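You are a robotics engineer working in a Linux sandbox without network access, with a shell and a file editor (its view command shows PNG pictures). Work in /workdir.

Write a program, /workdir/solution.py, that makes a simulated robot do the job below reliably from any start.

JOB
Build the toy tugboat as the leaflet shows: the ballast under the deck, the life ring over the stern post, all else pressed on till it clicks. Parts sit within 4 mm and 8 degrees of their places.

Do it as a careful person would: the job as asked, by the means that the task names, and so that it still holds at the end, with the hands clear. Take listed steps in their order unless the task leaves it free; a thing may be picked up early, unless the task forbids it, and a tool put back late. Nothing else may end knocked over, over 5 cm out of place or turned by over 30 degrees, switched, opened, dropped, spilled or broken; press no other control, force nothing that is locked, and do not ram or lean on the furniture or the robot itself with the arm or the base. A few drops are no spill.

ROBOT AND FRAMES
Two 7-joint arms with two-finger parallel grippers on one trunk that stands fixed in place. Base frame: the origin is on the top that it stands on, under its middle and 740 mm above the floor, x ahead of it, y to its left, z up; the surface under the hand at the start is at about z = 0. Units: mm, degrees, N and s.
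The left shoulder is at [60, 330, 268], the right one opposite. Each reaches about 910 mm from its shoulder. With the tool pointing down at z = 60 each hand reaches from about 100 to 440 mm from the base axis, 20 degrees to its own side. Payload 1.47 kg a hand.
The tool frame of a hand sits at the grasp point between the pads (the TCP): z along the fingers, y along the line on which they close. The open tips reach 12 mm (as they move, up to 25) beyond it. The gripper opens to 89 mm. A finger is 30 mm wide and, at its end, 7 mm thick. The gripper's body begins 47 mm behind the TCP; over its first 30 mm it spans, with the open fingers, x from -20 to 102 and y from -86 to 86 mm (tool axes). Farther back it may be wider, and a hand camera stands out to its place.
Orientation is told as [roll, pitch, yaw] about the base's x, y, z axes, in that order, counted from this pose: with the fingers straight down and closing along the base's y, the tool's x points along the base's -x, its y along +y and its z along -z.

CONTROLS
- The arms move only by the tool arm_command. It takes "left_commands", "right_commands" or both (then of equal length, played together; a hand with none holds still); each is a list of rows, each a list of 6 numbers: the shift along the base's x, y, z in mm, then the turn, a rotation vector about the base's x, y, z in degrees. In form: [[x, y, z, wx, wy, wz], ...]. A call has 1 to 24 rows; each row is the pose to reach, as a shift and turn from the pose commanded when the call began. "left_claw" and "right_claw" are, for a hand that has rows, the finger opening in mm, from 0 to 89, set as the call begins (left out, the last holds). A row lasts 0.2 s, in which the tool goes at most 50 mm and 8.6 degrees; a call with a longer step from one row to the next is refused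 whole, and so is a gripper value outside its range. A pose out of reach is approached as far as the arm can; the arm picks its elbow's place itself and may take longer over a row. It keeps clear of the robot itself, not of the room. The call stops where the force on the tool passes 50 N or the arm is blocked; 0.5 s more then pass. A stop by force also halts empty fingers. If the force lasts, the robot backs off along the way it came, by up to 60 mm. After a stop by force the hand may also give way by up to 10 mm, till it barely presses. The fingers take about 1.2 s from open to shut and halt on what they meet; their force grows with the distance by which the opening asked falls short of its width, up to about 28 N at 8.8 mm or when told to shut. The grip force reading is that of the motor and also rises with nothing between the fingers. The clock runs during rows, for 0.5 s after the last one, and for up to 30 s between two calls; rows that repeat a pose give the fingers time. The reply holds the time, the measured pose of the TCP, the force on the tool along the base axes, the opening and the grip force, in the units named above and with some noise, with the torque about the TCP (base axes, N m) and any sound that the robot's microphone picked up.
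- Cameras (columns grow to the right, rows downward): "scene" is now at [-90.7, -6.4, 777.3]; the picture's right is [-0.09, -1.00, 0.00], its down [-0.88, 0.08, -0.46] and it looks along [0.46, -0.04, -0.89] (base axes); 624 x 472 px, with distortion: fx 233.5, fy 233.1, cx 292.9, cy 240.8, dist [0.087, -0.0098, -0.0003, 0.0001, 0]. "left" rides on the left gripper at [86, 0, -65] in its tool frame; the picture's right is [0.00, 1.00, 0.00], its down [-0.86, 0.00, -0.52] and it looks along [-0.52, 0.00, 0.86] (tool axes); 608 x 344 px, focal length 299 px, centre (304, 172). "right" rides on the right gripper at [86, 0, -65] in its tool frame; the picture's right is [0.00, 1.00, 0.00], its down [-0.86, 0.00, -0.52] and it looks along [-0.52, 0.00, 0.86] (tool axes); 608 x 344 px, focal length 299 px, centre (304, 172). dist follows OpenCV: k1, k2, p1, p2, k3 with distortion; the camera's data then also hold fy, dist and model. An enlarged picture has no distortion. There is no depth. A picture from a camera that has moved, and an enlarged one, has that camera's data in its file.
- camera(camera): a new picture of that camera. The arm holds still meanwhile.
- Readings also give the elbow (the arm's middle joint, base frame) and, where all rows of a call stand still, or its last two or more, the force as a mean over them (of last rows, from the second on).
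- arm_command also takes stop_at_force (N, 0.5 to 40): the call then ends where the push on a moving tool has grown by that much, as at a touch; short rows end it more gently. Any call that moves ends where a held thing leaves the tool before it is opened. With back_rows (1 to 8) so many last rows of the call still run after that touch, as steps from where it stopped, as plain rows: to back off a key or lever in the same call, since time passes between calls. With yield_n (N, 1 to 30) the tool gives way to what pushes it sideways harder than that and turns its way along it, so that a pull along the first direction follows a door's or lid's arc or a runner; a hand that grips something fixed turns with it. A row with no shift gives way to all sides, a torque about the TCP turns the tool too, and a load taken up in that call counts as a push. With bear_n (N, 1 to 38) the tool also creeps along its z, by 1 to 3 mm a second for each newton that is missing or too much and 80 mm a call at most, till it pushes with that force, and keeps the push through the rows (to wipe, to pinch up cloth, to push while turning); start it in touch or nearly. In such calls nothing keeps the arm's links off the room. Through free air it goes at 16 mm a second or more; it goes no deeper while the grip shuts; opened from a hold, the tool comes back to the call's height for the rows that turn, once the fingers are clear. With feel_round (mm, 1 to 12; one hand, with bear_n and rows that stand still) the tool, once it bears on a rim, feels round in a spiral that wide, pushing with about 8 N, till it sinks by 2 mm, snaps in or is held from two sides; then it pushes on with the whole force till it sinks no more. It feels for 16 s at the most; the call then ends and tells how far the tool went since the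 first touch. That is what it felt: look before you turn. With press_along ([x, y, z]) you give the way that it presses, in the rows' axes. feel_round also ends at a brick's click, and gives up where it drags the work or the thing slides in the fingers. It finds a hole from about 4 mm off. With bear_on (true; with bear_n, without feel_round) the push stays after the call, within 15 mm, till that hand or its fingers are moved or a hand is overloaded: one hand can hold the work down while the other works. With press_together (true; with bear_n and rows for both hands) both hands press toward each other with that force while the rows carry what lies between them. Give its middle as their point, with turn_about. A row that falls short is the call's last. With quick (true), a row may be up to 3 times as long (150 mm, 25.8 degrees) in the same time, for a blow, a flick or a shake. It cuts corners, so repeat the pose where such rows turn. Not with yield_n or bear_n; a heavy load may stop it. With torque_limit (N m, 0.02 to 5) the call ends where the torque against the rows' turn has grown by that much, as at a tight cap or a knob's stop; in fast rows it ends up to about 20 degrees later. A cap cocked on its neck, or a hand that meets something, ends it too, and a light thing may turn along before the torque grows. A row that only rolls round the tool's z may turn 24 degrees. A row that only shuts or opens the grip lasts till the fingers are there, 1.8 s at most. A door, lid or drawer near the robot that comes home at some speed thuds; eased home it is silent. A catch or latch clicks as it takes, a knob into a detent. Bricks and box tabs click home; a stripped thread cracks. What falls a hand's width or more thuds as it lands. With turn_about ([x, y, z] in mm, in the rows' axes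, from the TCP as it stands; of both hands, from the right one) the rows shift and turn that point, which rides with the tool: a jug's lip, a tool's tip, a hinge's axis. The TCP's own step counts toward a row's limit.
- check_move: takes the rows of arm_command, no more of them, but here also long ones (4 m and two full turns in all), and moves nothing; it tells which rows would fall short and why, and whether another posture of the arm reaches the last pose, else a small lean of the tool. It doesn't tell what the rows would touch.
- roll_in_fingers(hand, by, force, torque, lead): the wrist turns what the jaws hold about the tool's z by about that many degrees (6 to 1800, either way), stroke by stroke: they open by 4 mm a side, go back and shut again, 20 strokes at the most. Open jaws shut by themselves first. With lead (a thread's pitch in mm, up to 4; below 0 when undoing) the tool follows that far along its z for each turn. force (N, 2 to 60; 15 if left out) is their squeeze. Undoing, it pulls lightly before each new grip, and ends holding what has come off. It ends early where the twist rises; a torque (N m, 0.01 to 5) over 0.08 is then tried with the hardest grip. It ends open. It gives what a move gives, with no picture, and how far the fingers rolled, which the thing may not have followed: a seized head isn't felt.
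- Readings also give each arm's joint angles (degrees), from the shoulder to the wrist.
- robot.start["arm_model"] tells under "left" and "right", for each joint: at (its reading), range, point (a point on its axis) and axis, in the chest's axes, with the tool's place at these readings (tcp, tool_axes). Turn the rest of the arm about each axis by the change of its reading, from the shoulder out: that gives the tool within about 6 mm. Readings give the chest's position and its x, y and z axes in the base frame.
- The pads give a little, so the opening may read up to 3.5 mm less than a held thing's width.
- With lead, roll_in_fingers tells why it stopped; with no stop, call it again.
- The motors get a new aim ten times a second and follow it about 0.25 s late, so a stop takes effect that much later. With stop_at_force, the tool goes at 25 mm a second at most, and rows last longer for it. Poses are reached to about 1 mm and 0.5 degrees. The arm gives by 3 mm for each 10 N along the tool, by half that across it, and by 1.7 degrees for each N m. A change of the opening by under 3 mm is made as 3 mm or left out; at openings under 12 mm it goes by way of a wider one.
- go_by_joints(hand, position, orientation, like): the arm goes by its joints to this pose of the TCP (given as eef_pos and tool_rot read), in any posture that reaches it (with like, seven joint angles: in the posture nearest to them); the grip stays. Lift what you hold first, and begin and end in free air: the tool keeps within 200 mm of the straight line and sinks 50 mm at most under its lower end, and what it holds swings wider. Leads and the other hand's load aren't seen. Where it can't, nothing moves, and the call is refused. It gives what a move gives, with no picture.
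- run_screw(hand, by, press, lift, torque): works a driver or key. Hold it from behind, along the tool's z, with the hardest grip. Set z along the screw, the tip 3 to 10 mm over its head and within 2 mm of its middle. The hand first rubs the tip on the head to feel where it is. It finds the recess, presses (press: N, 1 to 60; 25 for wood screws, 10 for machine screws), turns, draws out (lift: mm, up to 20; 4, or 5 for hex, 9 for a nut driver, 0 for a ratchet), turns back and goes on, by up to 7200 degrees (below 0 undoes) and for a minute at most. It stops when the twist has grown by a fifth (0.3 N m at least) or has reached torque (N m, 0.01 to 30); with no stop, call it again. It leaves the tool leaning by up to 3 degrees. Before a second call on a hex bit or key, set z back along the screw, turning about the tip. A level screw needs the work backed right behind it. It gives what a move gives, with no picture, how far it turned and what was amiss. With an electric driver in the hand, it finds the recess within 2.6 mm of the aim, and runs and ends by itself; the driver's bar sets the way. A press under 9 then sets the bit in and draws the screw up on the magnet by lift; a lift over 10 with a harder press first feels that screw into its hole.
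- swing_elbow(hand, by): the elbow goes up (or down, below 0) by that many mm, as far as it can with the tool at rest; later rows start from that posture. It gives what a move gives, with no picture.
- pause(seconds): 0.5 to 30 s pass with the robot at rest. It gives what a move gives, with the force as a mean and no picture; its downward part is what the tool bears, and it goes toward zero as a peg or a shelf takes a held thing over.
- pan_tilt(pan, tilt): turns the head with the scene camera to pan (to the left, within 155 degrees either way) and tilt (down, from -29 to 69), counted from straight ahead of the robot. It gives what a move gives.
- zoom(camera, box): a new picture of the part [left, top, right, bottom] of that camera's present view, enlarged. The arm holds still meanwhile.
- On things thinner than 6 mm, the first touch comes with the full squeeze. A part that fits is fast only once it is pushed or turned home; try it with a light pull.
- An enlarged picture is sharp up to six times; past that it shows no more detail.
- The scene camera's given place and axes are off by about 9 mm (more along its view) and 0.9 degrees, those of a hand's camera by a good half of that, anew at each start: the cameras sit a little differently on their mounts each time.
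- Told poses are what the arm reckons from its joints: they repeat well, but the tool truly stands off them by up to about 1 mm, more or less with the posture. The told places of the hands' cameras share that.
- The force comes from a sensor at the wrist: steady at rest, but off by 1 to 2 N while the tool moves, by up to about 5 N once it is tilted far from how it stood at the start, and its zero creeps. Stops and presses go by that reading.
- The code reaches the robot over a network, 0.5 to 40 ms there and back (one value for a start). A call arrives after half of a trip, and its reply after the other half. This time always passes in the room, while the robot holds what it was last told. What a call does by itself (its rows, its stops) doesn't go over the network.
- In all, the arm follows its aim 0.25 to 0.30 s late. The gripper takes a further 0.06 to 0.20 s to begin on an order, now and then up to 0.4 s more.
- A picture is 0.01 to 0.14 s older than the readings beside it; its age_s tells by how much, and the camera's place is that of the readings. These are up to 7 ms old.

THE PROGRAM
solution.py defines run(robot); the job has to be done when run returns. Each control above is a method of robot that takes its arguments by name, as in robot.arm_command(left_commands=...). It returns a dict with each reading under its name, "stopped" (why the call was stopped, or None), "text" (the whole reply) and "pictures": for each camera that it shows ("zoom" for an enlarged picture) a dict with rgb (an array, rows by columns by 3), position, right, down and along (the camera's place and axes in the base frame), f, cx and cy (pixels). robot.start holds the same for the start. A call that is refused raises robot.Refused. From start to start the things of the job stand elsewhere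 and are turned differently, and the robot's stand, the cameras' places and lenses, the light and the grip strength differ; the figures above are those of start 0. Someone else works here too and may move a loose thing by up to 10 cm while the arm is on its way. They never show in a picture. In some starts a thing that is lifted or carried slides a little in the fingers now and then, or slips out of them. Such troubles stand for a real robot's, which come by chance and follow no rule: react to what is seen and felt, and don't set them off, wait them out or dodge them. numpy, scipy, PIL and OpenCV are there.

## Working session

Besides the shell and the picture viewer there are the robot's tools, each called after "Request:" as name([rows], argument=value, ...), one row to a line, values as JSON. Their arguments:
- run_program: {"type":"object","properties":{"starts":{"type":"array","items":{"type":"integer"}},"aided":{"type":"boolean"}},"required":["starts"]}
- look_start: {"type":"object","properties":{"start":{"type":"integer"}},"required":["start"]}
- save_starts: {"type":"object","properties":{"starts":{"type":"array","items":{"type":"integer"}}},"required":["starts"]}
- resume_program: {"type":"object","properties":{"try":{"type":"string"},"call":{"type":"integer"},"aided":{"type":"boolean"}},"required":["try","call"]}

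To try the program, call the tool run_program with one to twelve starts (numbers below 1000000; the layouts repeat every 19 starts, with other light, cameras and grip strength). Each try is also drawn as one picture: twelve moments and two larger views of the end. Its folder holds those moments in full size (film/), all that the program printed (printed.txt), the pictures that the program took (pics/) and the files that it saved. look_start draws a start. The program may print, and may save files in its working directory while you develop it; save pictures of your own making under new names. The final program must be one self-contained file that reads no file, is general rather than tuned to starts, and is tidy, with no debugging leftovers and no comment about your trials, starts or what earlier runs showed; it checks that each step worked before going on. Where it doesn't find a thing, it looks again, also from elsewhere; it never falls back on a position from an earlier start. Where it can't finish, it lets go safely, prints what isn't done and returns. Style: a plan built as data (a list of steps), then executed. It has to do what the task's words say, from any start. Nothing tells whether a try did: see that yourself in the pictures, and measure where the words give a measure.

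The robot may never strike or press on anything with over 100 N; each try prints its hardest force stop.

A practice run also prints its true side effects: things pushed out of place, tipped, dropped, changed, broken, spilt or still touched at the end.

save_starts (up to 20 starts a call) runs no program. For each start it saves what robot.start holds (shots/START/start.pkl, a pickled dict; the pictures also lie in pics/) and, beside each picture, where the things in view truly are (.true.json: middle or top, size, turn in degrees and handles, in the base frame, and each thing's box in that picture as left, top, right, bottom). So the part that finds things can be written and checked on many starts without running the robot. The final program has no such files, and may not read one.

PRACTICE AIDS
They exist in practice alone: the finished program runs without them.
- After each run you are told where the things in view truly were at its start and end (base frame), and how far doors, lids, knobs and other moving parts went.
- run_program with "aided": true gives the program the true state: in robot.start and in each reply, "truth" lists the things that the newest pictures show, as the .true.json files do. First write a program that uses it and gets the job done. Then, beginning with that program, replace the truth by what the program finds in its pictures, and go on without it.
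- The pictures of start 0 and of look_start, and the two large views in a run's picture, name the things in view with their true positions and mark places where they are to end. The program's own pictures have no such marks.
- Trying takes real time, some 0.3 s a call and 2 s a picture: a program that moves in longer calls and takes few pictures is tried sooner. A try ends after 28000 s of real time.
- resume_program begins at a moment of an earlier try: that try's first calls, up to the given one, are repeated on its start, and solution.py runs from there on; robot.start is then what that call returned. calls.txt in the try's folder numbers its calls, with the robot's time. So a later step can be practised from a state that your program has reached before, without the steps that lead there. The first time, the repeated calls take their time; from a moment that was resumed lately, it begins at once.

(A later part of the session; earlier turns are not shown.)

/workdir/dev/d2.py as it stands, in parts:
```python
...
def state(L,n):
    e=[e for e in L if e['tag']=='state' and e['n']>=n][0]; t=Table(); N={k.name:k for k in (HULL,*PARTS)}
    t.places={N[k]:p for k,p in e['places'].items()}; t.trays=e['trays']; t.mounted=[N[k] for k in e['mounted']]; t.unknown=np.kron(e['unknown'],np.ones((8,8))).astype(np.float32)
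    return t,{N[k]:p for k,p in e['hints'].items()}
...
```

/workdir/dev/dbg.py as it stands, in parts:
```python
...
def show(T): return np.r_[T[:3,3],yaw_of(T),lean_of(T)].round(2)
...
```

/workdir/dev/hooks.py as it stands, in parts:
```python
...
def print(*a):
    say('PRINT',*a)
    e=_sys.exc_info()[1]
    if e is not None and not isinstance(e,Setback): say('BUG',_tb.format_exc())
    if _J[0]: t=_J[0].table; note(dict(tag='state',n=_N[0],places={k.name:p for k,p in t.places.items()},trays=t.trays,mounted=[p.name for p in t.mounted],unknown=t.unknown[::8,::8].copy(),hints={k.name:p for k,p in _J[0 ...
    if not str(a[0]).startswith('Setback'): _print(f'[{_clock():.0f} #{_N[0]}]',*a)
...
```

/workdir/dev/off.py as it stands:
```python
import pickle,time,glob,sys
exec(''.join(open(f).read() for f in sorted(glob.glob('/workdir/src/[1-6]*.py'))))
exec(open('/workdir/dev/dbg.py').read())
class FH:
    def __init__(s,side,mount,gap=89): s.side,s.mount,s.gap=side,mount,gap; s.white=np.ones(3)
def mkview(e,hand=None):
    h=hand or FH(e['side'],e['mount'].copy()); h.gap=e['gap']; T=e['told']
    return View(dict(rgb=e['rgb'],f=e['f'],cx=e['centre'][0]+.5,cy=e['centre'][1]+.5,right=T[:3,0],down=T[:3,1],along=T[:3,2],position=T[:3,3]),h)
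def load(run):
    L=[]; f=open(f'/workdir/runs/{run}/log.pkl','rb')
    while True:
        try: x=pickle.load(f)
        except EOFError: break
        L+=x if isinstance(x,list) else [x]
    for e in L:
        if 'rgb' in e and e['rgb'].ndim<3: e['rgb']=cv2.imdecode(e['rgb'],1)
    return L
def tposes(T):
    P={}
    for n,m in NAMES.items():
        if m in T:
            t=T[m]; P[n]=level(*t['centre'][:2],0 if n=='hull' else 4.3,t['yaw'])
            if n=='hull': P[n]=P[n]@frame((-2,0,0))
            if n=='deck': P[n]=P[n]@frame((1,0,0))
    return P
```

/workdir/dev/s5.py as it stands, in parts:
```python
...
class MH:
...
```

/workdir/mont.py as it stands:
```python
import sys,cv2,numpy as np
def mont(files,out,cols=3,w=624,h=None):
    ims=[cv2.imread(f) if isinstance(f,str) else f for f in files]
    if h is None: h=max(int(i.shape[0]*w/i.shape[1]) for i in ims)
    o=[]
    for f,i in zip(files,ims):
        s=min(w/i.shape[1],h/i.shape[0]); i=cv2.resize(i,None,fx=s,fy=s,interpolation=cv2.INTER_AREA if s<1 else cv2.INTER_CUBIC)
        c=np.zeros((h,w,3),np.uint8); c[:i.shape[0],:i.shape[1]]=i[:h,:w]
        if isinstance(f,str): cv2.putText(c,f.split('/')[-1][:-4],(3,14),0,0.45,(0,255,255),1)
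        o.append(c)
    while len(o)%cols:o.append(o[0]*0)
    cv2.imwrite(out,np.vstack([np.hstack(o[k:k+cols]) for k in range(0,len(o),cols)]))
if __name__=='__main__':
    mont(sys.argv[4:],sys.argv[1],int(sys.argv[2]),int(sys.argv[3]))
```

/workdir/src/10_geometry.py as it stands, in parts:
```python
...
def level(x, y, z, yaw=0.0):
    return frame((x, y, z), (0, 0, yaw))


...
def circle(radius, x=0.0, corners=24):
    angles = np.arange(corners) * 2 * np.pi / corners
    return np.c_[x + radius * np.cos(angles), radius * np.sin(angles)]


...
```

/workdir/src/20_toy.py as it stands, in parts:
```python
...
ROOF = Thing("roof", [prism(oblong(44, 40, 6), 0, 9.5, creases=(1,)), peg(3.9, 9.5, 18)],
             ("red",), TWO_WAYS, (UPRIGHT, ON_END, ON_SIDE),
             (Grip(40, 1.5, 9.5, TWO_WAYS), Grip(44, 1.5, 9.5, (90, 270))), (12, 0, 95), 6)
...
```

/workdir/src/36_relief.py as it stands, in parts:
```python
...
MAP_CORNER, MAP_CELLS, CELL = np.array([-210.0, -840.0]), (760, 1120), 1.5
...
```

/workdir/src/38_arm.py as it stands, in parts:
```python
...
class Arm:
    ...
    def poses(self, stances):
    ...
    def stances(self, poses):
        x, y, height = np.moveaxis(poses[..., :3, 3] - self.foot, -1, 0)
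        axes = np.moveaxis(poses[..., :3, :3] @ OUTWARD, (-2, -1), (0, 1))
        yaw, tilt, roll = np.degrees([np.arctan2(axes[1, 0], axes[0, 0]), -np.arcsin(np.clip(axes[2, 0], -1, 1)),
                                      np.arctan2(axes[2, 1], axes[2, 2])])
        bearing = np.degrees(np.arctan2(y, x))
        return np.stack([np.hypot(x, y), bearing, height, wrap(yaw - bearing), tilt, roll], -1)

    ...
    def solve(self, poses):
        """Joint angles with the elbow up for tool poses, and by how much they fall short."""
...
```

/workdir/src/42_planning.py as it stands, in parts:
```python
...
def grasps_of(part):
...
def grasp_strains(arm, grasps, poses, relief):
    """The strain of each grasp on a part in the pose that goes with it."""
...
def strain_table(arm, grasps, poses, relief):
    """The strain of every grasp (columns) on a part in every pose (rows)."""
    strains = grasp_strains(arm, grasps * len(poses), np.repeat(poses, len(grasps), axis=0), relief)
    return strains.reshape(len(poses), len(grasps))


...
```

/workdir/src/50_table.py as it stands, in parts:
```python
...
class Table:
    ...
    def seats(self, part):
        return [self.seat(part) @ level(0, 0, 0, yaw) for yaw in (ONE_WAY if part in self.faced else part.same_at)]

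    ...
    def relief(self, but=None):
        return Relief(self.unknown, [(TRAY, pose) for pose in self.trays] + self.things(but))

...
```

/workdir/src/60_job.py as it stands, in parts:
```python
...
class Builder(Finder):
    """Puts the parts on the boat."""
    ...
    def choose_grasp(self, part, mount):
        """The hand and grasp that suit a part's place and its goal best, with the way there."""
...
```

```bash
cd /workdir && ls shots runs | head -80 && cat > /tmp/m.py <<'EOF'
import pickle,glob,numpy as np
from scipy.spatial.transform import Rotation
DOWN=np.diag([-1.,1,-1])
for p in sorted(glob.glob('shots/*/start.pkl'),key=lambda p:int(p.split('/')[1])):
    s=pickle.load(open(p,'rb'))
    out=[]
    for side in('left','right'):
        pic=s['pictures'][side]
        R=Rotation.from_euler('xyz',s[side+'_tool_rot'],degrees=True).as_matrix()@DOWN
        m=R.T@(np.array(pic['position'])-s[side+'_eef_pos'])
        al=R.T@np.array(pic['along'])
        am=s['arm_model'][side]
        ch=np.transpose(s['chest axes']);tcp=ch@np.array(am['tcp'])+s['chest position']
        Rm=ch@np.transpose(am['tool_axes'])
        m2=Rm.T@(np.array(pic['position'])-tcp)
        out.append(f"{m.round(1)} {m2.round(1)} {al.round(3)} f={pic['f']:.0f}")
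    print(p.split('/')[1],*out,sep=' | ')
print(s.keys());print(s['text'][:3000] if 'text' in s else '')
print({k:v for k,v in pic.items() if k!='rgb'})
EOF
python3 /tmp/m.py
```

```text
runs:
002_start1
003_start2
004_start1
005_start0
006_start1
007_start1
008_start1
009_start1
010_start1
011_start10
011_start12
011_start16
011_start2
012_start19
012_start20
012_start21
012_start23
012_start24
012_start29
012_start32
012_start33
012_start34
012_start35
012_start36
012_start37
013_start0
013_start1
014_start0
014_start1
014_start12
014_start16
015_start12
016_start12
017_start12
018_start38
018_start39
018_start40
018_start41
018_start42
018_start43
018_start44
018_start45
018_start52
018_start54
018_start55
018_start56
019_start57
019_start58
019_start65
019_start66
019_start67
019_start68
019_start69
019_start70
019_start72
019_start73
019_start74
019_start75
020_start76
020_start77
020_start78
020_start79
020_start80
020_start81
020_start84
020_start91
020_start92
020_start93
021_start76
021_start77
021_start78
021_start80
021_start81
021_start84
021_start91
021_start92
021_start93
022_start76
023_start76
0 | [ 85.6   0.2 -64.1] [ 85.8   0.2 -63.9] [-0.519  0.     0.855] f=299 | [ 87.   -0.2 -64.3] [ 87.2  -0.1 -64.2] [-0.518 -0.001  0.855] f=299
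1 | [ 87.3  -0.1 -63.5] [ 87.1  -0.1 -63.5] [-0.518  0.     0.855] f=299 | [ 85.3   0.2 -64.2] [ 85.2   0.2 -64.1] [-0.519  0.001  0.855] f=299
2 | [ 85.6   0.7 -63.8] [ 85.8   0.7 -63.9] [-0.518 -0.001  0.855] f=299 | [ 86.6  -0.8 -64.4] [ 87.   -0.8 -64.6] [-0.518  0.001  0.856] f=299
3 | [ 86.    0.5 -64. ] [ 86.1   0.3 -63.8] [-0.517 -0.001  0.856] f=299 | [ 86.5  -0.6 -64.5] [ 86.7  -0.7 -64.4] [-0.518 -0.     0.856] f=299
4 | [ 86.2   0.7 -63.8] [ 86.1   0.6 -63.8] [-0.517  0.001  0.856] f=299 | [ 86.6  -0.8 -64.1] [ 86.5  -1.  -64.2] [-0.518  0.001  0.855] f=299
5 | [ 85.4   0.4 -63.9] [ 85.7   0.4 -64. ] [-0.517 -0.001  0.856] f=299 | [ 87.1  -0.7 -64.5] [ 87.1  -0.5 -64.5] [-0.517 -0.001  0.856] f=299
6 | [ 86.   -0.5 -63.9] [ 86.   -0.3 -64. ] [-0.518  0.001  0.855] f=299 | [ 87.2   0.5 -64.3] [ 87.2   0.8 -64.3] [-0.518  0.     0.855] f=299
7 | [ 86.6   1.1 -63.9] [ 86.5   1.  -63.8] [-0.517  0.001  0.856] f=299 | [ 85.6  -1.  -64.4] [ 85.6  -1.  -64.5] [-0.517  0.001  0.856] f=299
8 | [ 85.8  -0.1 -63.6] [ 85.6  -0.1 -63.8] [-0.518  0.     0.856] f=299 | [ 87.4   0.1 -64.3] [ 87.1  -0.2 -64.4] [-0.518  0.     0.856] f=299
9 | [ 87.3   0.4 -63.8] [ 87.4   0.4 -63.8] [-0.515  0.001  0.857] f=299 | [ 90.1  -0.3 -61.6] [ 90.2  -0.  -61.6] [-0.515  0.     0.857] f=299
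10 | [ 86.3  -0.9 -63.4] [ 86.3  -1.  -63.6] [-0.517 -0.001  0.856] f=299 | [ 86.8   1.2 -64.3] [ 86.8   1.1 -64.2] [-0.517 -0.001  0.856] f=299
11 | [ 86.8   1.2 -63.8] [ 86.7   1.2 -63.5] [-0.518 -0.002  0.856] f=299 | [ 85.9  -0.8 -64.1] [ 85.7  -0.8 -64.1] [-0.517 -0.002  0.856] f=299
12 | [ 85.9  -0.7 -64. ] [ 85.9  -0.4 -63.7] [-0.519  0.001  0.855] f=299 | [ 87.1   0.9 -64.5] [ 87.1   1.  -64.2] [-0.519  0.     0.855] f=299
13 | [ 87.    0.3 -64. ] [ 86.9   0.4 -63.8] [-0.516 -0.     0.856] f=299 | [ 85.8  -0.4 -64.2] [ 85.6  -0.3 -64.1] [-0.516 -0.     0.856] f=299
14 | [ 85.8   0.3 -63.9] [ 85.9   0.3 -64.1] [-0.517 -0.     0.856] f=299 | [ 86.8  -0.2 -64.5] [ 86.9  -0.3 -64.5] [-0.517 -0.     0.856] f=299
15 | [ 86.2  -0.8 -63.9] [ 86.1  -0.7 -63.9] [-0.517  0.001  0.856] f=299 | [ 86.9   0.7 -64.3] [ 87.    0.9 -64.5] [-0.517  0.002  0.856] f=299
16 | [ 86.6   0.6 -63.9] [ 86.7   0.7 -63.7] [-0.517  0.     0.856] f=299 | [ 85.6  -0.6 -64.4] [ 85.5  -0.6 -64.3] [-0.517 -0.001  0.856] f=299
17 | [ 86.2  -0.6 -64. ] [ 86.3  -0.7 -63.9] [-0.517 -0.001  0.856] f=299 | [ 86.3   1.  -64.4] [ 86.6   0.8 -64.5] [-0.517 -0.001  0.856] f=299
18 | [ 85.7   0.2 -63.6] [ 85.5   0.2 -63.6] [-0.517  0.     0.856] f=299 | [ 87.3  -0.3 -64.2] [ 87.5  -0.2 -64.3] [-0.517 -0.     0.856] f=299
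95 | [ 86.1   1.  -64.2] [ 86.1   1.1 -63.8] [-0.517 -0.001  0.856] f=299 | [ 82.3  -0.9 -58. ] [ 82.4  -0.8 -57.9] [-0.518 -0.001  0.856] f=299
dict_keys(['stopped', 'text', 'clock', 'left_eef_pos', 'left_tool_rot', 'left_force', 'left_torque', 'left_finger_gap', 'left_grasp_force', 'left_joint angles', 'left_elbow', 'right_eef_pos', 'right_tool_rot', 'right_force', 'right_torque', 'right_finger_gap', 'right_grasp_force', 'right_joint angles', 'right_elbow', 'chest position', 'chest axes', 'pictures', 'arm_model'])
clock: 0.0
left_eef_pos: [390.6, -29.0, 328.2]
left_tool_rot: [0.1, -0.1, -0.2]
left_force: [0.0, 0.0, 0.0]
left_torque: [0.0, 0.0, 0.0]
left_finger_gap: 88.9
left_grasp_force: 0.1
left_joint angles: [42.4, 1.7, 5.1, 98.4, -0.2, 79.9, -132.6]
left_elbow: [101.9, 284.9, 558.9]
right_eef_pos: [76.0, -730.2, 359.9]
right_tool_rot: [0.0, 0.1, 0.1]
right_force: [0.0, 0.0, 0.0]
right_torque: [0.0, 0.0, 0.0]
right_finger_gap: 88.9
right_grasp_force: 0.0
right_joint angles: [-84.1, -14.8, -3.0, 110.7, -0.9, 84.2, 93.0]
right_elbow: [55.0, -306.0, 565.2]
chest position: [-0.0, -0.1, 268.0]
chest axes: [[1.0, 0.0004, 0.0], [-0.0004, 1.0, 0.0], [0.0, 0.0, 1.0]]
{'position': array([  -6.2, -731.2,  418. ]), 'right': array([-7.e-04,  1.e+00, -4.e-04]), 'down': array([8.565e-01, 8.000e-04, 5.161e-01]), 'along': array([ 0.5161,  0.    , -0.8565]), 'f': 298.6, 'cx': 304.0, 'cy': 172.0, 'age_s': 0.102}
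```

```bash
cd /workdir && ls runs | tail -15; cat dev/hooks.py; cat dev/faults.py; cat dev/s5.py; cat dev/sum.py; cat dev/tr.sh
```

```text
021_start92
021_start93
022_start76
023_start76
023_start77
023_start78
023_start80
023_start84
023_start92
023_start93
023_start95
023_start96
025_start7
025_start9
025_start95

# ---- development hooks
import time as _t, functools as _ft, traceback as _tb, sys as _sys
_J=[None]; _N=[0]; _T0=_t.time()
def _clock(): return _J[0].hands[0].readings['clock'] if _J[0] else 0
def say(*a):
    with open('trace.txt','a') as f: _print(f'[{_clock():6.1f} #{_N[0]}]',*a,file=f)
import builtins as _b
_print=_b.print
def print(*a):
    say('PRINT',*a)
    e=_sys.exc_info()[1]
    if e is not None and not isinstance(e,Setback): say('BUG',_tb.format_exc())
    if _J[0]: t=_J[0].table; note(dict(tag='state',n=_N[0],places={k.name:p for k,p in t.places.items()},trays=t.trays,mounted=[p.name for p in t.mounted],unknown=t.unknown[::8,::8].copy(),hints={k.name:p for k,p in _J[0].hints.items()}))
    if not str(a[0]).startswith('Setback'): _print(f'[{_clock():.0f} #{_N[0]}]',*a)
def _wrap(owner,name,after=None,before=None):
    f=owner[name] if isinstance(owner,dict) else getattr(owner,name)
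    @_ft.wraps(f)
    def g(*a,**k):
        if before: before(*a,**k)
        r=f(*a,**k)
        if after: after(r,*a,**k)
        return r
    if isinstance(owner,dict): owner[name]=g
    else: setattr(owner,name,g)
_wrap(Builder,'__init__',lambda r,s,robot:_J.__setitem__(0,s))
def _count(*a,**k): _N[0]+=1
def _called(r,h,control,**k):
    if control=='check_move':
        if 'every row is in reach' not in r['text']: say('    cannot',h.side,len(k[h.side+'_commands']),r['text'][:170].replace('\n',' '))
        return
    ex=[l for l in r['text'].split('\n') if l.startswith(('heard','stopped','the ')) and 'as much as was asked' not in l and control in('arm_command','pause','go_by_joints')]
    if 'bear_n' in k or (control=='arm_command' and h.force[2]>10) or ('stop_at_force' in k and (r['stopped'] or k['stop_at_force']==10)) or ex or r.get('stopped'):
        say('   ',h.side,{a:round(b) for a,b in k.items() if a in('bear_n','stop_at_force')},('stop' if 'stop_at_force' in k else r['stopped']) if r['stopped'] else '',h.pose[:3,3].round(1),'F',h.force,'gap',h.gap,[e[:150] for e in ex])
    if 'truth' in r:
        for t in r['truth']: TRUE[t['name']]=t
TRUE={}
_wrap(Hand,'call',_called,_count)
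def _pic(view,things,tag,**kw):
    overlay(view,[(t.shape,p) for t,p in things],f'{_N[0]:03d}_{tag}'.replace(' ','_'))
    keep(view,tag,n=_N[0],things=[(t.name,p) for t,p in things],mounted=[p.name for p in _J[0].table.mounted],**kw)
def _true(th):
    t=TRUE.get(NAMES[[k for k in THING if THING[k] is th][0]]); return (t['centre'],t['yaw'],t['tilt']) if t else ''
_M=[]
_wrap(globals(),'measure',lambda r,view,thing,*a,**k:_M.append((view,thing,*r)))
_wrap(globals(),'measure_slip',lambda r,view,thing,pose,o:(say('  slip',thing.name,show6(inverse(pose)@r[0]),round(r[1],2)),_pic(view,[(thing,r[0])],'slip '+thing.name,before=pose)))
_wrap(globals(),'gaze',lambda r,view,pose,o:(say('  gaze',r,_true(SAILOR)),_pic(view,[(SAILOR,pose)],'gaze')))
_wrap(globals(),'measure_freely',lambda r,views,thing,g,o,f:(say('  examine',thing.name,'lead',carry(g,thing.middle).round(),'->',carry(r[0],thing.middle).round(1),show(r[0])[3:].round(1),round(r[1],2),len(views),_true(thing)),[_pic(v,[(thing,r[0])],f'exam{k} '+thing.name,lead=g) for k,v in enumerate(views)]))
_wrap(Hand,'drag',lambda r,h,s,i:say('  drag',s.round()))
_F=[]; _D=[0]
_wrap(globals(),'fit',lambda r,views,*a,**k:_F.append((views,*r)))
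def _report(name,text):
    f=getattr(Builder,name)
    @_ft.wraps(f)
    def g(self,*a,**k):
        if not _D[0]: _M.clear()
        m=len(_M); _F.clear(); _D[0]+=1
        try: return f(self,*a,**k)
        finally:
            _D[0]-=1
            try: text(_M[m:],self,*a,**k)
            except Exception as e: say('hook',name,repr(e))
    setattr(Builder,name,g)
def _located(M,j,hand,thing):
    M=[m for m in M if m[1] is thing]; v,_,p,q=max(M,key=lambda m:m[3]-(distance(m[2],j.table.places[thing]) if thing in j.table.places else 0)); say('  locate',thing.name,show(p),round(q,2),_true(thing)); _pic(v,[(thing,p)],'locate '+thing.name)
_report('locate',_located)
def _tracked(M,j,hand,view=None):
    v,b,p,q=max([m for m in M if m[0] is M[-1][0]],key=lambda m:m[3]); say('  hull',show(p)[[0,1,3]],[round(float(m[3]),2) for m in M][:3],_true(HULL)); _pic(v,[(b,p)],'hull')
_report('track_boat',_tracked)
def _seat(M,j,hand,part):
    v,t,p,q=M[-1]; say('  seat',t.name,show6(inverse(j.table.seat(part))@p),round(q,2),_true(part)); _pic(v,[(t,p)],'seat '+part.name)
_report('check_seat',_seat)
def _cal(M,j,side):
    V,p,q=_F[-1]; say('calibrate',side,show(p),round(q,2),show6(V[0].hand.mount),_true(HULL))
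    for v in V: keep(v,'cal')
_report('calibrate',_cal)
def _fetched(M,j,part,m):
    M=[m for m in M if m[1] is part]
    if M: v,_,p,q=M[-1]; say('  held' if j.load else '  not held',part.name,show(p)[[0,1,3]],[round(float(m[3]),2) for m in M[-2:]],'gap',v.gap); _pic(v,[(part,p)],'held '+part.name)
_report('fetch',_fetched)
def _insp(M,j):
    say('inspect',[(m[1].name,round(float(m[3]),2),round(float(distance(m[2],j.table.seat(m[1]))),1)) for m in M if m[1] in PARTS])
_report('inspect',_insp)
_wrap(Builder,'choose_grasp',lambda r,j,part,m:say('==',part.name,r[0].side,r[0].arm.stances(j.table.places[part]@r[1].tool).round(),'w',r[1].width,'top',r[2][:,2,3].max().round()))
_wrap(Builder,'insert',before=lambda j,on:say('  insert',j.load.part.name,j.load.hand.arm.stances(j.load.tool_for(j.table.places[HULL]@on)).round(),j.load.hand.joints.round()))
_wrap(Builder,'offset',lambda r,j,on:say('  offset',j.load.part.name,np.r_[r[:2]@j.load.hand.pose[:2,:2],r[2]].round(1)))
_wrap(Builder,'go',lambda r,j,h,*a,**k:say('      at',h.side,h.arm.stances(h.pose).round(),h.joints.round()))
_wrap(Builder,'put_down',before=lambda j,goal:say('  put down',show(goal)))
_wrap(Builder,'press_from_above',before=lambda j,h,p:say('  top press',p.name))
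_wrap(Hand,'go_by_joints',lambda r,h,g:say('  unwound',h.side,_P['j'],h.joints.round()),lambda h,g:_P.update(j=h.joints.round()))
_wrap(Hand,'lift_elbow',lambda r,h:_P['n']<_N[0] and say('  elbow',h.side,_P['j'],h.joints.round(),round(distance(h.pose,_P['p']),1),round(_clock()-_P['t'],1)),lambda h:_P.update(j=h.joints.round(),n=_N[0],p=h.pose,t=_clock()))
_wrap(Table,'add_to_boat',lambda r,t,p:say('MOUNTED',p.name))
_wrap(Table,'notice',lambda r,t,*a,**k:_noticed(t),lambda t,*a,**k:_P.update(old=dict(t.places)))
_P={}
def _noticed(t):
    new=[(k.name,show(p).round()) for k,p in t.places.items() if _P['old'].get(k) is not p]
    if new: say('  notice',*[f'{n}{p}' for n,p in new])
_wrap(Sight,'__init__',lambda r,s,v:keep(v,'sight',n=_N[0]))
PLAN=[(getattr(Builder,a.__name__),*r) for a,*r in PLAN]
_run=run
def run(robot):
    try: _run(robot)
    except Exception: print(_tb.format_exc())
    finally:
        say('end, real',round(_t.time()-_T0)); 
        say('peak MB',__import__('resource').getrusage(0).ru_maxrss//1024)

# ---- injected faults (development only)
_FT={}
def _seed(r,s,robot):
    rng=np.random.default_rng(int(robot.start['pictures']['scene']['rgb'].sum()))
    order=rng.permutation(len(PARTS))
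    _FT.update(rng=rng,drops={PARTS[k] for k in order[:NDROP]},shifts={PARTS[k] for k in order[NDROP:NDROP+NSHIFT]},now=None)
    say('FAULTS drop',[p.name for p in _FT['drops']],'shift',[p.name for p in _FT['shifts']])
_wrap(Builder,'__init__',_seed)
def _deliver(j,mount):
    part,rng=j.load.part,_FT['rng']
    if part in _FT['drops']: _FT['drops'].discard(part); _FT['now']=rng.uniform(0.05,1.0)
    if part in _FT['shifts']:
        _FT['shifts'].discard(part); a,r=rng.uniform(0,6.28),rng.uniform(25,100)
        j.table.places[HULL]=shifted(j.table.places[HULL],(r*np.cos(a),r*np.sin(a),0))@level(0,0,0,rng.uniform(-10,10)); say('INJECT shift',round(r))
_wrap(Builder,'deliver',before=_deliver)
_follow=Hand.follow
def _f(h,path,claw=None):
    if _FT.get('now') is None: return _follow(h,path,claw)
    k=max(2,int(_FT['now']*len(path))); _FT['now']=None
    _follow(h,path[:k],claw); say('INJECT drop',_J[0].load.part.name,show(_J[0].load.pose).round())
    h.grip(h.gap+12); h.call('pause',seconds=0.6); h.grip(0); return False
Hand.follow=_f
# offline: how many stagings does a dropped part need
exec(open('/workdir/dev/off.py').read())
class MH:
    def __init__(s,start,side): s.side=side; s.arm=Arm(start,side); s.gap=89; s.pose=s.arm.poses(np.array([380,0,300,0,0,0.]))
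    def can(s,p): return True
def job(run):
    L=load(f'012_start{run}'); T=L[-1]['truth']; P={THING[n]:p for n,p in tposes(T).items()}
    b=Builder.__new__(Builder); b.hands=[MH(L[-1]['start'],s) for s in('left','right')]; b.table=Table(); b.load=None; b.hints={}; b.botched=[]
    b.table.unknown=carve([Sight(mkview(e)) for e in L[:-1]]); b.table.trays=[level(*T[k]['centre'][:2],0,T[k]['yaw']) for k in T if 'tray' in k]
    b.make_way=lambda h:None
    return b,P
def steps(b,part,faced=False):
    out=''; t=b.table
    for turn in range(6):
        ready=not(part is SAILOR and lean_of(t.places[part])>1)
        if part is SAILOR and ready: t.faced.add(part)
        try: hand,grasp,way=b.choose_grasp(part,ready)
        except Setback: return out+' NONE'
        res={}
        b.go=lambda *a,**k:None; b.insert=lambda on:res.update(seat=1); b.put_down=lambda g:res.update(goal=g); b.release=lambda:None
        take=t.places.pop(part)@grasp.tool; old=hand.pose; hand.pose=raised(take,60); b.load=Load(hand,part,grasp.width,inverse(grasp.tool))
        try: b.deliver(ready)
        except Setback: return out+' NOWAY'
        finally: b.load=None; hand.pose=old
        out+=f' {hand.side[0]}{hand.arm.stances(take)[4]:.0f}/{grasp.lean:.0f}'
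        if 'seat' in res: return out+' ok'
        t.places[part]=res['goal']; out+=f'>{lean_of(res["goal"]):.0f}'
    return out+' LOOP'
if __name__=='__main__':
  mode=sys.argv[1]
  for run in sys.argv[2:]:
    b,P=job(run); rng=np.random.default_rng(int(run)); t=b.table
    if mode=='plain':
        t.places=dict(P); o=''; t0=time.time()
        for part in PARTS:
            o+=' | '+part.name[:4]+steps(b,part).replace(' ok',''); t.add_to_boat(part)
        print(run,o,round(time.time()-t0),flush=True); continue
    for k,part in enumerate(PARTS):
        ly=[p for p in part.lyings if lean_of(p)>1]
        if not ly: continue
        ONLY=__import__("os").environ.get("ONLY")
        t.places={th:p for th,p in P.items() if th not in PARTS[:k+1]}; t.mounted=list(PARTS[:k]); t.faced=set(); R=t.relief()
        for _ in range(200):
            a=rng.uniform(0,1); xy=a*P[part][:2,3]+(1-a)*P[HULL][:2,3]+rng.normal(0,50,2)
            pose=shifted(level(0,0,0,rng.uniform(0,360))@ly[rng.integers(len(ly))],(*xy,0)); pose=raised(pose,t.floors(part)(pose[:3,3]))
            if pose[2,3]<45 and R.headroom(R.exact,carry(pose,part.points))>-0.3 and min(np.hypot(*(xy-h.arm.foot[:2])) for h in b.hands)>120: break
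        if ONLY and part.name not in ONLY.split(","): continue
        t.places[part]=pose; t0=time.time()
        print(run,part.name,xy.round(),round(lean_of(pose)),'r',[round(np.hypot(*(xy-h.arm.foot[:2]))) for h in b.hands],steps(b,part),round(time.time()-t0),flush=True)
import sys,re,glob,os
for d in sorted(glob.glob(f'/workdir/runs/{sys.argv[1]}*'),key=lambda s:int(s.split('start')[1])):
    if not os.path.exists(d+'/trace.txt'): continue
    T=open(d+'/trace.txt').read().split('\n'); o=[]; cur=''
    for l in T:
        m=re.match(r'\[\s*([\d.]+) #(\d+)\]\s*(.*)',l)
        if not m: continue
        t,n,s=m.groups()
        if s.startswith('=='): cur+=re.search(r' (left|right) ',s).group(1)[0].upper()
        elif "'stop_at_force': 10" in s: cur+='~'
        elif 'bear_n' in s and int(re.search(r"n': (\d+)",s).group(1))>9: cur+='b'
        elif s.startswith('put down'): cur+='D'
        elif s.startswith('top press'): cur+='T'
        elif s.startswith('unwound'): pass
        elif s.startswith('elbow'): pass
        elif s.startswith('examine'): cur+='X'
        elif s.startswith('drag'): cur+='DRAG'
        elif s.startswith('INJECT'): cur+='{'+s[7:12].strip()+'}'
        elif s.startswith('gaze'): cur+='g'
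        elif s.startswith('slip'):
            z=float(re.search(r'\[(.*?)\]',s).group(1).split()[2])
            if abs(z)>1.5: cur+=f'({z:.0f})'
        elif s.startswith('MOUNTED'): o.append(s[8:].replace('funnel top','ftop')[:4]+':'+cur); cur=''
        elif s.startswith('PRINT') and 'is built' not in s: cur+=f'<#{n} '+s[6:].replace('Setback: ','').replace('the ','')[:60]+'>'
        elif s.startswith(('BUG','hook')): cur+=f'<#{n} {s[:30]}>'
        if 'snap' in s: cur+='!'
        if 'pop' in s: cur+='POP'
        if 'thud' in s: cur+='*'
    print(os.path.basename(d),f'{t}s',' '.join(o),cur)
#!/bin/sh
# tr.sh run from to : compact trace
awk -v a=${2:-0} -v b=${3:-9999} '{s=$0; sub(/^[^#]*#/,"",s); n=s+0; if(n>=a&&n<=b) print}' /workdir/runs/$1/trace.txt | sed -e "s/{'stop_at_force': \([0-9]*\)}/saf\1/; s/{'bear_n': \([0-9]*\.[0-9]\)[0-9]*/bear \1/; s/ \[\]$//; s/  */ /g; s/\[ /[/g; s/\.0\([],]\)/\1/g; s/\. / /g; s/ \]/]/g; s/ hand would fall short//" | cut -c1-${W:-210}
```

```bash
cd /workdir && cat runs/023_start78/printed.txt | grep -n -i "setback\|roof\|FAULT\|INJ" | cut -c1-220 | head -70
```

```text
1:[1073 #739] Gave up at the step 'mount'. Not on the boat: roof, lamp.
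```

```bash
cd /workdir && grep -n "roof" runs/023_start78/trace.txt | head -8 | cut -c1-200; n=$(grep "== roof" runs/023_start78/trace.txt | head -1 | sed 's/.*#\([0-9]*\)\].*/\1/'); W=200 dev/tr.sh 023_start78 $((n-22)) $((n+45)); cat dev/d2.py; cat dev/off.py
```

```text
19:[  54.6 #40]   notice hull[201. -53.  -0.   9.   0.] funnel top[ 202. -256.    4.    0.    0.] life ring[211. 236.   4.   0.   0.] ballast[216. 310.   4.  90.   0.] funnel[ 207. -190.    4.    0.  
34:[ 102.3 #71]   notice life ring[201. 234.   4.   0.   0.] funnel top[ 194. -260.    4.    0.    0.] funnel[ 200. -188.    4.    0.    0.] ballast[204. 310.   4.  90.   0.] lamp[ 184. -330.    4.   
324:[ 744.4 #530] == roof left [703. -73.  30. -17.  -0.   0.] w 40 top 349.0
326:[ 756.2 #535]   locate roof [ 268.4  -353.87    4.2    83.89    0.  ] 0.99 ([268.0, -353.0, 13.0], -96.0, 0)
327:[ 766.3 #541]   held roof [ 267.87 -355.03   83.59] [0.99, 1.0] gap 39.9
329:[ 782.8 #545] PRINT Setback: there was no way on with the roof.
333:[ 797.7 #553]   notice roof[ 268. -353.    4.   90.    0.]
338:[ 814.6 #563]   examine roof lead [ 268. -353.   13.] -> [ 268.1 -352.9   12. ] [83.9  0.4] 0.97 3 ([268.0, -354.0, 13.0], -96.0, 0)
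[714.3 #508] at right [311 61 152 -54 14 0.] [17 -22 36 146 25 65 29.]
[714.3 #508] insert wheelhouse [310 61 104 -54 14 -0.] [17 -22 36 146 25 65 29.]
[714.3 #509] slip wheelhouse [0 -0 -0.06 -0 -0 -0] 0.98
[714.3 #510] hull [193.56 -55.45 8.46] [0.93] ([194, -56, 33], 8, 0)
[717.1 #513] slip wheelhouse [0 0 0.02 -0 -0 0] 0.99
[717.1 #513] hull [194.03 -55.28 8.43] [0.91] ([194, -56, 33], 8, 0)
[717.1 #513] offset wheelhouse [-0.1 0.1 15.5]
[720.8 #515] right saf3 stop [208.7 -53.3 109.7] F [0.3 0.7 0.7] gap 33.9
[720.8 #516] slip wheelhouse [0 0 0.02 -0 -0 0] 0.95
[720.8 #516] hull [194 -55.25 8.48] [0.92] ([194, -56, 33], 8, 0)
[720.8 #516] offset wheelhouse [-0 -0.3 5.3]
[727.0 #517] right saf10 [209.2 -53.8 107.6] F [-0.2 0.9 0.4] gap 33.9
[728.7 #518] right saf3 stop [209.5 -53.5 104.7] F [0 0.7 0.4] gap 33.9
[728.7 #519] slip wheelhouse [-0 -0 -0.01 0 0 0] 0.93
[728.7 #519] hull [195.66 -54.97 8.51] [0.95] ([196, -56, 33], 8, 0)
[728.7 #519] offset wheelhouse [-1.1 0.1 0.4]
[730.7 #520] right {'bear_n': 19} [209.7 -53 104.5] F [-2.8 1.3 17.1] gap 33.9
[732.1 #521] right {'bear_n': 25} [209.8 -52.9 104.4] F [-3 -0.4 24] gap 33.9
[733.5 #522] right {'bear_n': 30} [209.6 -53 103.6] F [-2.7 -1.7 28.7] gap 33.9 ['heard: snap']
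[734.8 #523] right {'bear_n': 3} [207.9 -54.5 103.8] F [1.5 -0.1 3.1] gap 33.9
[737.5 #525] MOUNTED wheelhouse
[742.5 #527] at right [380 -80 350 -0 0 0.] [-22 -29 -44 115 -20 87 19.]
[744.4 #528] unwound right [-22 -29 -44 115 -20 87 19.] [-77 -19 -2 116 -1 83 1.]
[744.4 #530] == roof left [703 -73 30 -17 -0 0.] w 40 top 349.0
[756.2 #533] at left [703 -73 90 -17 0 -0.] [59 62 32 49 -29 74 -7.]
[756.2 #535] locate roof [268.4 -353.87 4.2 83.89 0] 0.99 ([268, -353, 13], -96, 0)
[766.3 #541] held roof [267.87 -355.03 83.59] [0.99, 1] gap 39.9
[779.6 #543] left saf3 stop [268 -353.9 29.9] F [-0.8 0.1 0.2] gap 39.9
[782.8 #545] PRINT Setback: there was no way on with the roof.
[791.1 #548] at left [380 80 350 -0 -0 0.] [-30 -26 -39 115 -16 85 15.]
[792.9 #549] unwound left [-30 -26 -39 115 -16 85 15.] [-77 -19 -2 116 -0 83 1.]
[795.9 #551] at right [206 -6 262 -0 -15 -0.] [-33 -79 15 163 20 82 -22.]
[797.7 #553] notice roof[268 -353 4 90 0.]
[808.9 #556] elbow right [-53 -70 45 169 43 78 37.] [-20 -54 13 172 12 62 64.] 0.6 1.3
[808.9 #556] at right [210 -8 140 -74 0 -0.] [-20 -54 13 172 12 62 64.]
[811.8 #559] at right [214 -6 140 -0 0 -0.] [-4 -52 -3 172 -3 60 2.]
[814.6 #562] at right [211 -5 140 74 -0 -0.] [12 -55 -20 172 -18 63 -60.]
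[814.6 #563] examine roof lead [268 -353 13.] -> [268.1 -352.9 12] [83.9 0.4] 0.97 3 ([268, -354, 13], -96, 0)
[838.9 #567] at right [203 -8 93 47 14 0.] [7 -34 -7 170 -15 56 -28.]
[844.2 #568] right saf3 stop [261.5 -357.9 49.4] F [-0.1 0.5 1.1] gap 0.0
[846.4 #569] right {'bear_n': 4} [244.6 -327.6 49.4] F [0.9 0.3 2.7] gap 0.0
[846.4 #569] drag [-17 30 0.]
[848.0 #570] PRINT Setback: no hand can take the roof where it lies.
[850.9 #573] at right [206 -6 261 -0 -15 0.] [-4 -76 -2 164 -2 77 2.]
[852.9 #575] notice roof[250 -323 4 90 0.]
exec(open('dev/off.py').read())
sys.path.insert(0,"/workdir")
from mont import mont
def state(L,n):
    e=[e for e in L if e['tag']=='state' and e['n']>=n][0]; t=Table(); N={k.name:k for k in (HULL,*PARTS)}
    t.places={N[k]:p for k,p in e['places'].items()}; t.trays=e['trays']; t.mounted=[N[k] for k in e['mounted']]; t.unknown=np.kron(e['unknown'],np.ones((8,8))).astype(np.float32)
    return t,{N[k]:p for k,p in e['hints'].items()}
if __name__=='__main__':
  cases=[(76,126,DECK,(254,110,20)),(77,136,DECK,(461,233,11)),(78,323,FUNNEL_TOP,None),(84,144,FUNNEL,(289,-201,12)),(93,182,FUNNEL,(162,-12,12))]
  ims=[]
  for s,n,part,p in cases:
    L=load(f'020_start{s}'); t,H=state(L,n); S=[Sight(mkview(e)) for e in L if e['tag']=='sight' and n<e['n']<n+20][:3]
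    t0=time.time(); leads=t.leads(S[:1],part,H[part]); print(s,len(S),[show(l).round() for l in leads[:2]+leads[-1:]],p,round(time.time()-t0,1))
    g=(leads or t.leads(S,part,None))[0]; mid=carry(g,part.middle); t0=time.time(); V=[x.view for x in S]
    pose,share=measure_freely(V,part,g,t.around(part),t.floors(part)); print('   ',show(pose),carry(pose,part.middle),share,round(time.time()-t0,1))
    for v in V:
        im=overlay(v,[(part.shape,pose)],None); ims.append(cv2.resize(cv2.getRectSubPix(im,(200,130),tuple(map(float,v.project(mid)))),None,fx=2,fy=2))
  mont(ims,'/tmp/m.png',3,400)
import pickle,time,glob,sys
exec(''.join(open(f).read() for f in sorted(glob.glob('/workdir/src/[1-6]*.py'))))
exec(open('/workdir/dev/dbg.py').read())
class FH:
    def __init__(s,side,mount,gap=89): s.side,s.mount,s.gap=side,mount,gap; s.white=np.ones(3)
def mkview(e,hand=None):
    h=hand or FH(e['side'],e['mount'].copy()); h.gap=e['gap']; T=e['told']
    return View(dict(rgb=e['rgb'],f=e['f'],cx=e['centre'][0]+.5,cy=e['centre'][1]+.5,right=T[:3,0],down=T[:3,1],along=T[:3,2],position=T[:3,3]),h)
def load(run):
    L=[]; f=open(f'/workdir/runs/{run}/log.pkl','rb')
    while True:
        try: x=pickle.load(f)
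        except EOFError: break
        L+=x if isinstance(x,list) else [x]
    for e in L:
        if 'rgb' in e and e['rgb'].ndim<3: e['rgb']=cv2.imdecode(e['rgb'],1)
    return L
def tposes(T):
    P={}
    for n,m in NAMES.items():
        if m in T:
            t=T[m]; P[n]=level(*t['centre'][:2],0 if n=='hull' else 4.3,t['yaw'])
            if n=='hull': P[n]=P[n]@frame((-2,0,0))
            if n=='deck': P[n]=P[n]@frame((1,0,0))
    return P
```

```bash
cd /workdir && cat > /tmp/r78.py <<'EOF'
import sys; sys.argv=['x']; __name__='m'
exec(open('/workdir/dev/d2.py').read()); exec(open('/workdir/dev/s5.py').read())
L=load('023_start78'); t,H=state(L,545)
start=pickle.load(open('/workdir/shots/2/start.pkl','rb'))
b=Builder.__new__(Builder); b.hands=[MH(start,s) for s in('left','right')]; b.table=t; b.load=None; b.hints={}; b.botched=[]; b.make_way=lambda h:None
t.places[ROOF]=level(268.4,-353.9,4.2,83.9); print({k.name:show(p).round() for k,p in t.places.items()},[show(p).round() for p in t.trays])
part=ROOF; place=t.places[part]; G=grasps_of(part); R=t.relief(part)
for h in b.hands:
    c=grasp_strains(h.arm,G,place,R); s=strain_table(h.arm,G,t.seats(part),R).min(0)
    for k in np.argsort(c)[:12]:
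        if np.isfinite(c[k]): print(h.side,h.arm.stances(place@G[k].tool).round(),G[k].width,round(G[k].cost,1),round(c[k],1),'seat',round(s[k],1))
import cv2
im=np.clip(R.exact*2,0,255).astype(np.uint8)[::-1,::-1]; cv2.imwrite('/tmp/rel.png',im)
h=b.hands[1]
for tw in range(-150,151,30):
    print(tw,[ (lambda j,s:int(s[0]))(*h.arm.solve(h.arm.poses(np.array([[209,-6,30,tw,ti,0.]])))) for ti in (-14,-7,0,7,14)])
EOF
python3 /tmp/r78.py
```

```text
{'lamp': array([ 184., -330.,    4.,    0.,    0.]), 'hull': array([196., -55.,  -0.,   9.,   0.]), 'roof': array([ 268., -354.,    4.,   84.,    0.])} [array([ 241., -277.,   -0.,   88.,    0.]), array([245., 242.,  -0.,  89.,   0.])]
left [707. -73.  30. -23.  -0.   0.] 40 3.8 3.7 seat 0.4
left [715. -73.  30. -23.  -0.   0.] 40 0.8 3.8 seat 0.4
left [723. -73.  30. -23.  -0.   0.] 40 3.8 3.9 seat 0.4
left [713. -73.  31. -23.  -7.   0.] 40 2.0 4.4 seat 1.0
left [712. -73.  33. -23. -14.   0.] 40 6.8 4.9 seat 1.7
left [718. -73.  33. -23. -14.   0.] 40 2.3 5.0 seat 1.7
left [713. -73.  33. -23. -15.   0.] 40 8.7 5.0 seat 1.8
left [707. -73.  30. 157.  -0.   0.] 40 3.8 5.1 seat 0.4
left [715. -73.  30. 157.  -0.   0.] 40 0.8 5.3 seat 0.4
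left [723. -73.  30. 157.  -0.   0.] 40 3.8 5.4 seat 0.4
left [713. -73.  31. 157.   7.   0.] 40 2.0 5.8 seat 0.8
left [712. -73.  33. 157.  14.   0.] 40 6.8 6.3 seat 1.3
right [208.  -7.  33.   0.  21.   0.] 44 3.5 3.2 seat inf
right [210.  -7.  33. -89.  15.   0.] 40 8.7 3.2 seat 1.3
right [210.  -7.  33. -89.  14.   0.] 40 6.8 3.3 seat 1.2
right [210.  -6.  33.  90.  15.   0.] 40 8.7 3.3 seat 1.3
right [210.  -6.  33.  90.  14.   0.] 40 6.8 3.3 seat 1.2
right [210.  -6.  33. -90.  14.   0.] 40 2.3 3.4 seat 1.2
right [210.  -7.  33.  91.  14.   0.] 40 2.3 3.4 seat 1.2
right [211.  -7.  33.   0.  28.   0.] 44 5.1 3.7 seat inf
right [210.  -7.  33.  91. -14.   0.] 40 6.8 3.9 seat 1.5
right [210.  -7.  33.  91. -15.   0.] 40 8.7 3.9 seat 1.6
right [210.  -7.  34. -89.  28.   0.] 40 5.1 3.9 seat 2.3
right [210.  -6.  33. -90. -14.   0.] 40 6.8 3.9 seat 1.5
-150 [0, 0, 1, 64, 143]
-120 [0, 0, 1, 32, 51]
-90 [0, 0, 1, 0, 0]
-60 [51, 32, 1, 0, 0]
-30 [142, 64, 1, 0, 0]
0 [215, 77, 1, 0, 0]
30 [142, 64, 1, 0, 0]
60 [51, 32, 1, 0, 0]
90 [0, 0, 1, 0, 0]
120 [0, 0, 1, 32, 51]
150 [0, 0, 1, 64, 142]
```

```bash
cd /workdir && grep -h "\] == " runs/018*/trace.txt runs/019*/trace.txt | sed 's/.*== //' | awk '{s=$0; gsub(/[\[\]]/," ",s); n=split(s,a," "); for(i=1;i<=n;i++) if(a[i]=="left"||a[i]=="right"){ if(a[i+1]+0>560) print a[i+1]+0, s}}' | sort -n | cut -c1-90 | tail -40; grep -h "  insert " runs/018*/trace.txt runs/019*/trace.txt | sed 's/.*insert //; s/.*[a-z] \[ */ /' | awk '{print int($1/50)*50}' | sort -n | uniq -c
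```

```text
561 wheelhouse left  561. -66.  37. -24.   0.   0.  w 34 top 174.0
567 deck left  567.   3.  29.  46.   7.  -0.  w 54 top 103.0
569 life ring right  569.  71.  30. -56.   0.   0.  w 31 top 131.0
571 deck left  571.   4.  27.  33.   0.   0.  w 54 top 103.0
572 cabin left  572. -67.  38. -23.   0.   0.  w 42 top 145.0
575 lamp left  575. -71.  32.  -4.   0.   0.  w 16 top 169.0
576 life ring right  576.  69.  30.   6.   0.   0.  w 31 top 350.0
577 ballast left  577.  15.  39. -60.   0.   0.  w 14 top 169.0
579 ballast left  579.  14.  39. -59.   0.   0.  w 14 top 168.0
582 deck left   582.    5.   27. -140.   -0.   -0.  w 54 top 104.0
584 ballast left  584.  14.  39. -59.   0.   0.  w 14 top 169.0
587 deck left   587.    5.   27. -140.   -0.    0.  w 54 top 103.0
608 deck right   608.   63.   30. -156.   14.   -0.  w 54 top 103.0
609 deck right  609.  64.  27.  24.  -0.   0.  w 54 top 350.0
609 deck right  609.  64.  29.  24.  -7.   0.  w 54 top 102.0
610 deck right  610.  64.  27.  24.   0.   0.  w 54 top 350.0
611 roof left  611. -64.  30. -26.   0.   0.  w 40 top 153.0
615 roof left  615. -71.  30. -19.   0.   0.  w 40 top 153.0
617 roof left  617. -71.  30. 158.   0.  -0.  w 40 top 137.0
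621 cabin left  621. -72.  38. -10.  -0.   0.  w 42 top 350.0
632 ballast right  632.  72.  39. -72.   0.   0.  w 14 top 350.0
632 cabin left  632. -72.  38.  87.   0.   0.  w 42 top 350.0
635 cabin left  635. -72.  38.  -8.  -0.  -0.  w 42 top 130.0
641 cabin left  641. -71.  38. -13.   0.  -0.  w 42 top 130.0
644 cabin left  644. -71.  38.  71.   0.   0.  w 42 top 350.0
666 cabin left  666. -71.  38. -19.   0.   0.  w 42 top 350.0
692 wheelhouse left  692. -73.  37. -17.   0.   0.  w 34 top 350.0
703 roof left  703. -73.  30. -17.   0.   0.  w 40 top 350.0
     24 200
     44 250
     74 300
     15 350
     21 400
     19 450
      4 500
```

```bash
cd /workdir && cat >> /tmp/r78.py <<'EOF'
print('----')
_r=routes
def routes(arm,start,end,points,relief,floor):
    f=_r(arm,start,end,points,relief,floor); print('  routes',arm.foot[1],arm.stances(start).round(),arm.stances(end).round(),len(f),[round(w[:,2,3].max()) for w in f]); return f
b.drag=lambda p:None
b.hands[0].pose=b.hands[0].arm.poses(np.array([380,80,350,0,0,0.])); b.hands[1].pose=b.hands[1].arm.poses(np.array([211,-5,140,74,0,0.]))
try: r=b.choose_grasp(ROOF,True); print(r[0].side,r[0].arm.stances(place@r[1].tool).round())
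except Setback as e: print(e)
im=cv2.applyColorMap(np.clip(R.exact*255/280,0,255).astype(np.uint8),cv2.COLORMAP_JET)
for p in ((60,330),(60,-330),(268,-354)): c=((np.array(p)-MAP_CORNER)/CELL).astype(int); cv2.circle(im,(int(c[1]),int(c[0])),6,(255,255,255),2)
cv2.imwrite('/tmp/rel.png',im[::-1,::-1])
EOF
python3 /tmp/r78.py | sed -n '/----/,$p'
```

```text
----
  routes 329.9 [380.  80. 350.   0.  -0.   0.] [715. -73.  90. -23.  -0.   0.] 5 [350, 350, 350, 350, 350]
  routes 329.9 [715. -73.  30. -23.  -0.   0.] [410. -69. 148.  77.   0.   0.] 0 []
  routes 329.9 [380.  80. 350.   0.  -0.   0.] [715. -73.  90. -23.  -0.   0.] 5 [350, 350, 350, 350, 350]
  routes 329.9 [715. -73.  30. -23.  -0.   0.] [ 410.  -69.  148. -103.   -0.   -0.] 0 []
  routes -330.1 [211.  -5. 140.  74.  -0.   0.] [210.  -6.  93. -90.  14.   0.] 5 [140, 140, 140, 140, 270]
  routes -330.1 [210.  -6.  33. -90.  14.   0.] [312.  62. 151. -54.  14.   0.] 5 [151, 151, 163, 329, 329]
right [210.  -6.  33. -90.  14.   0.]
```

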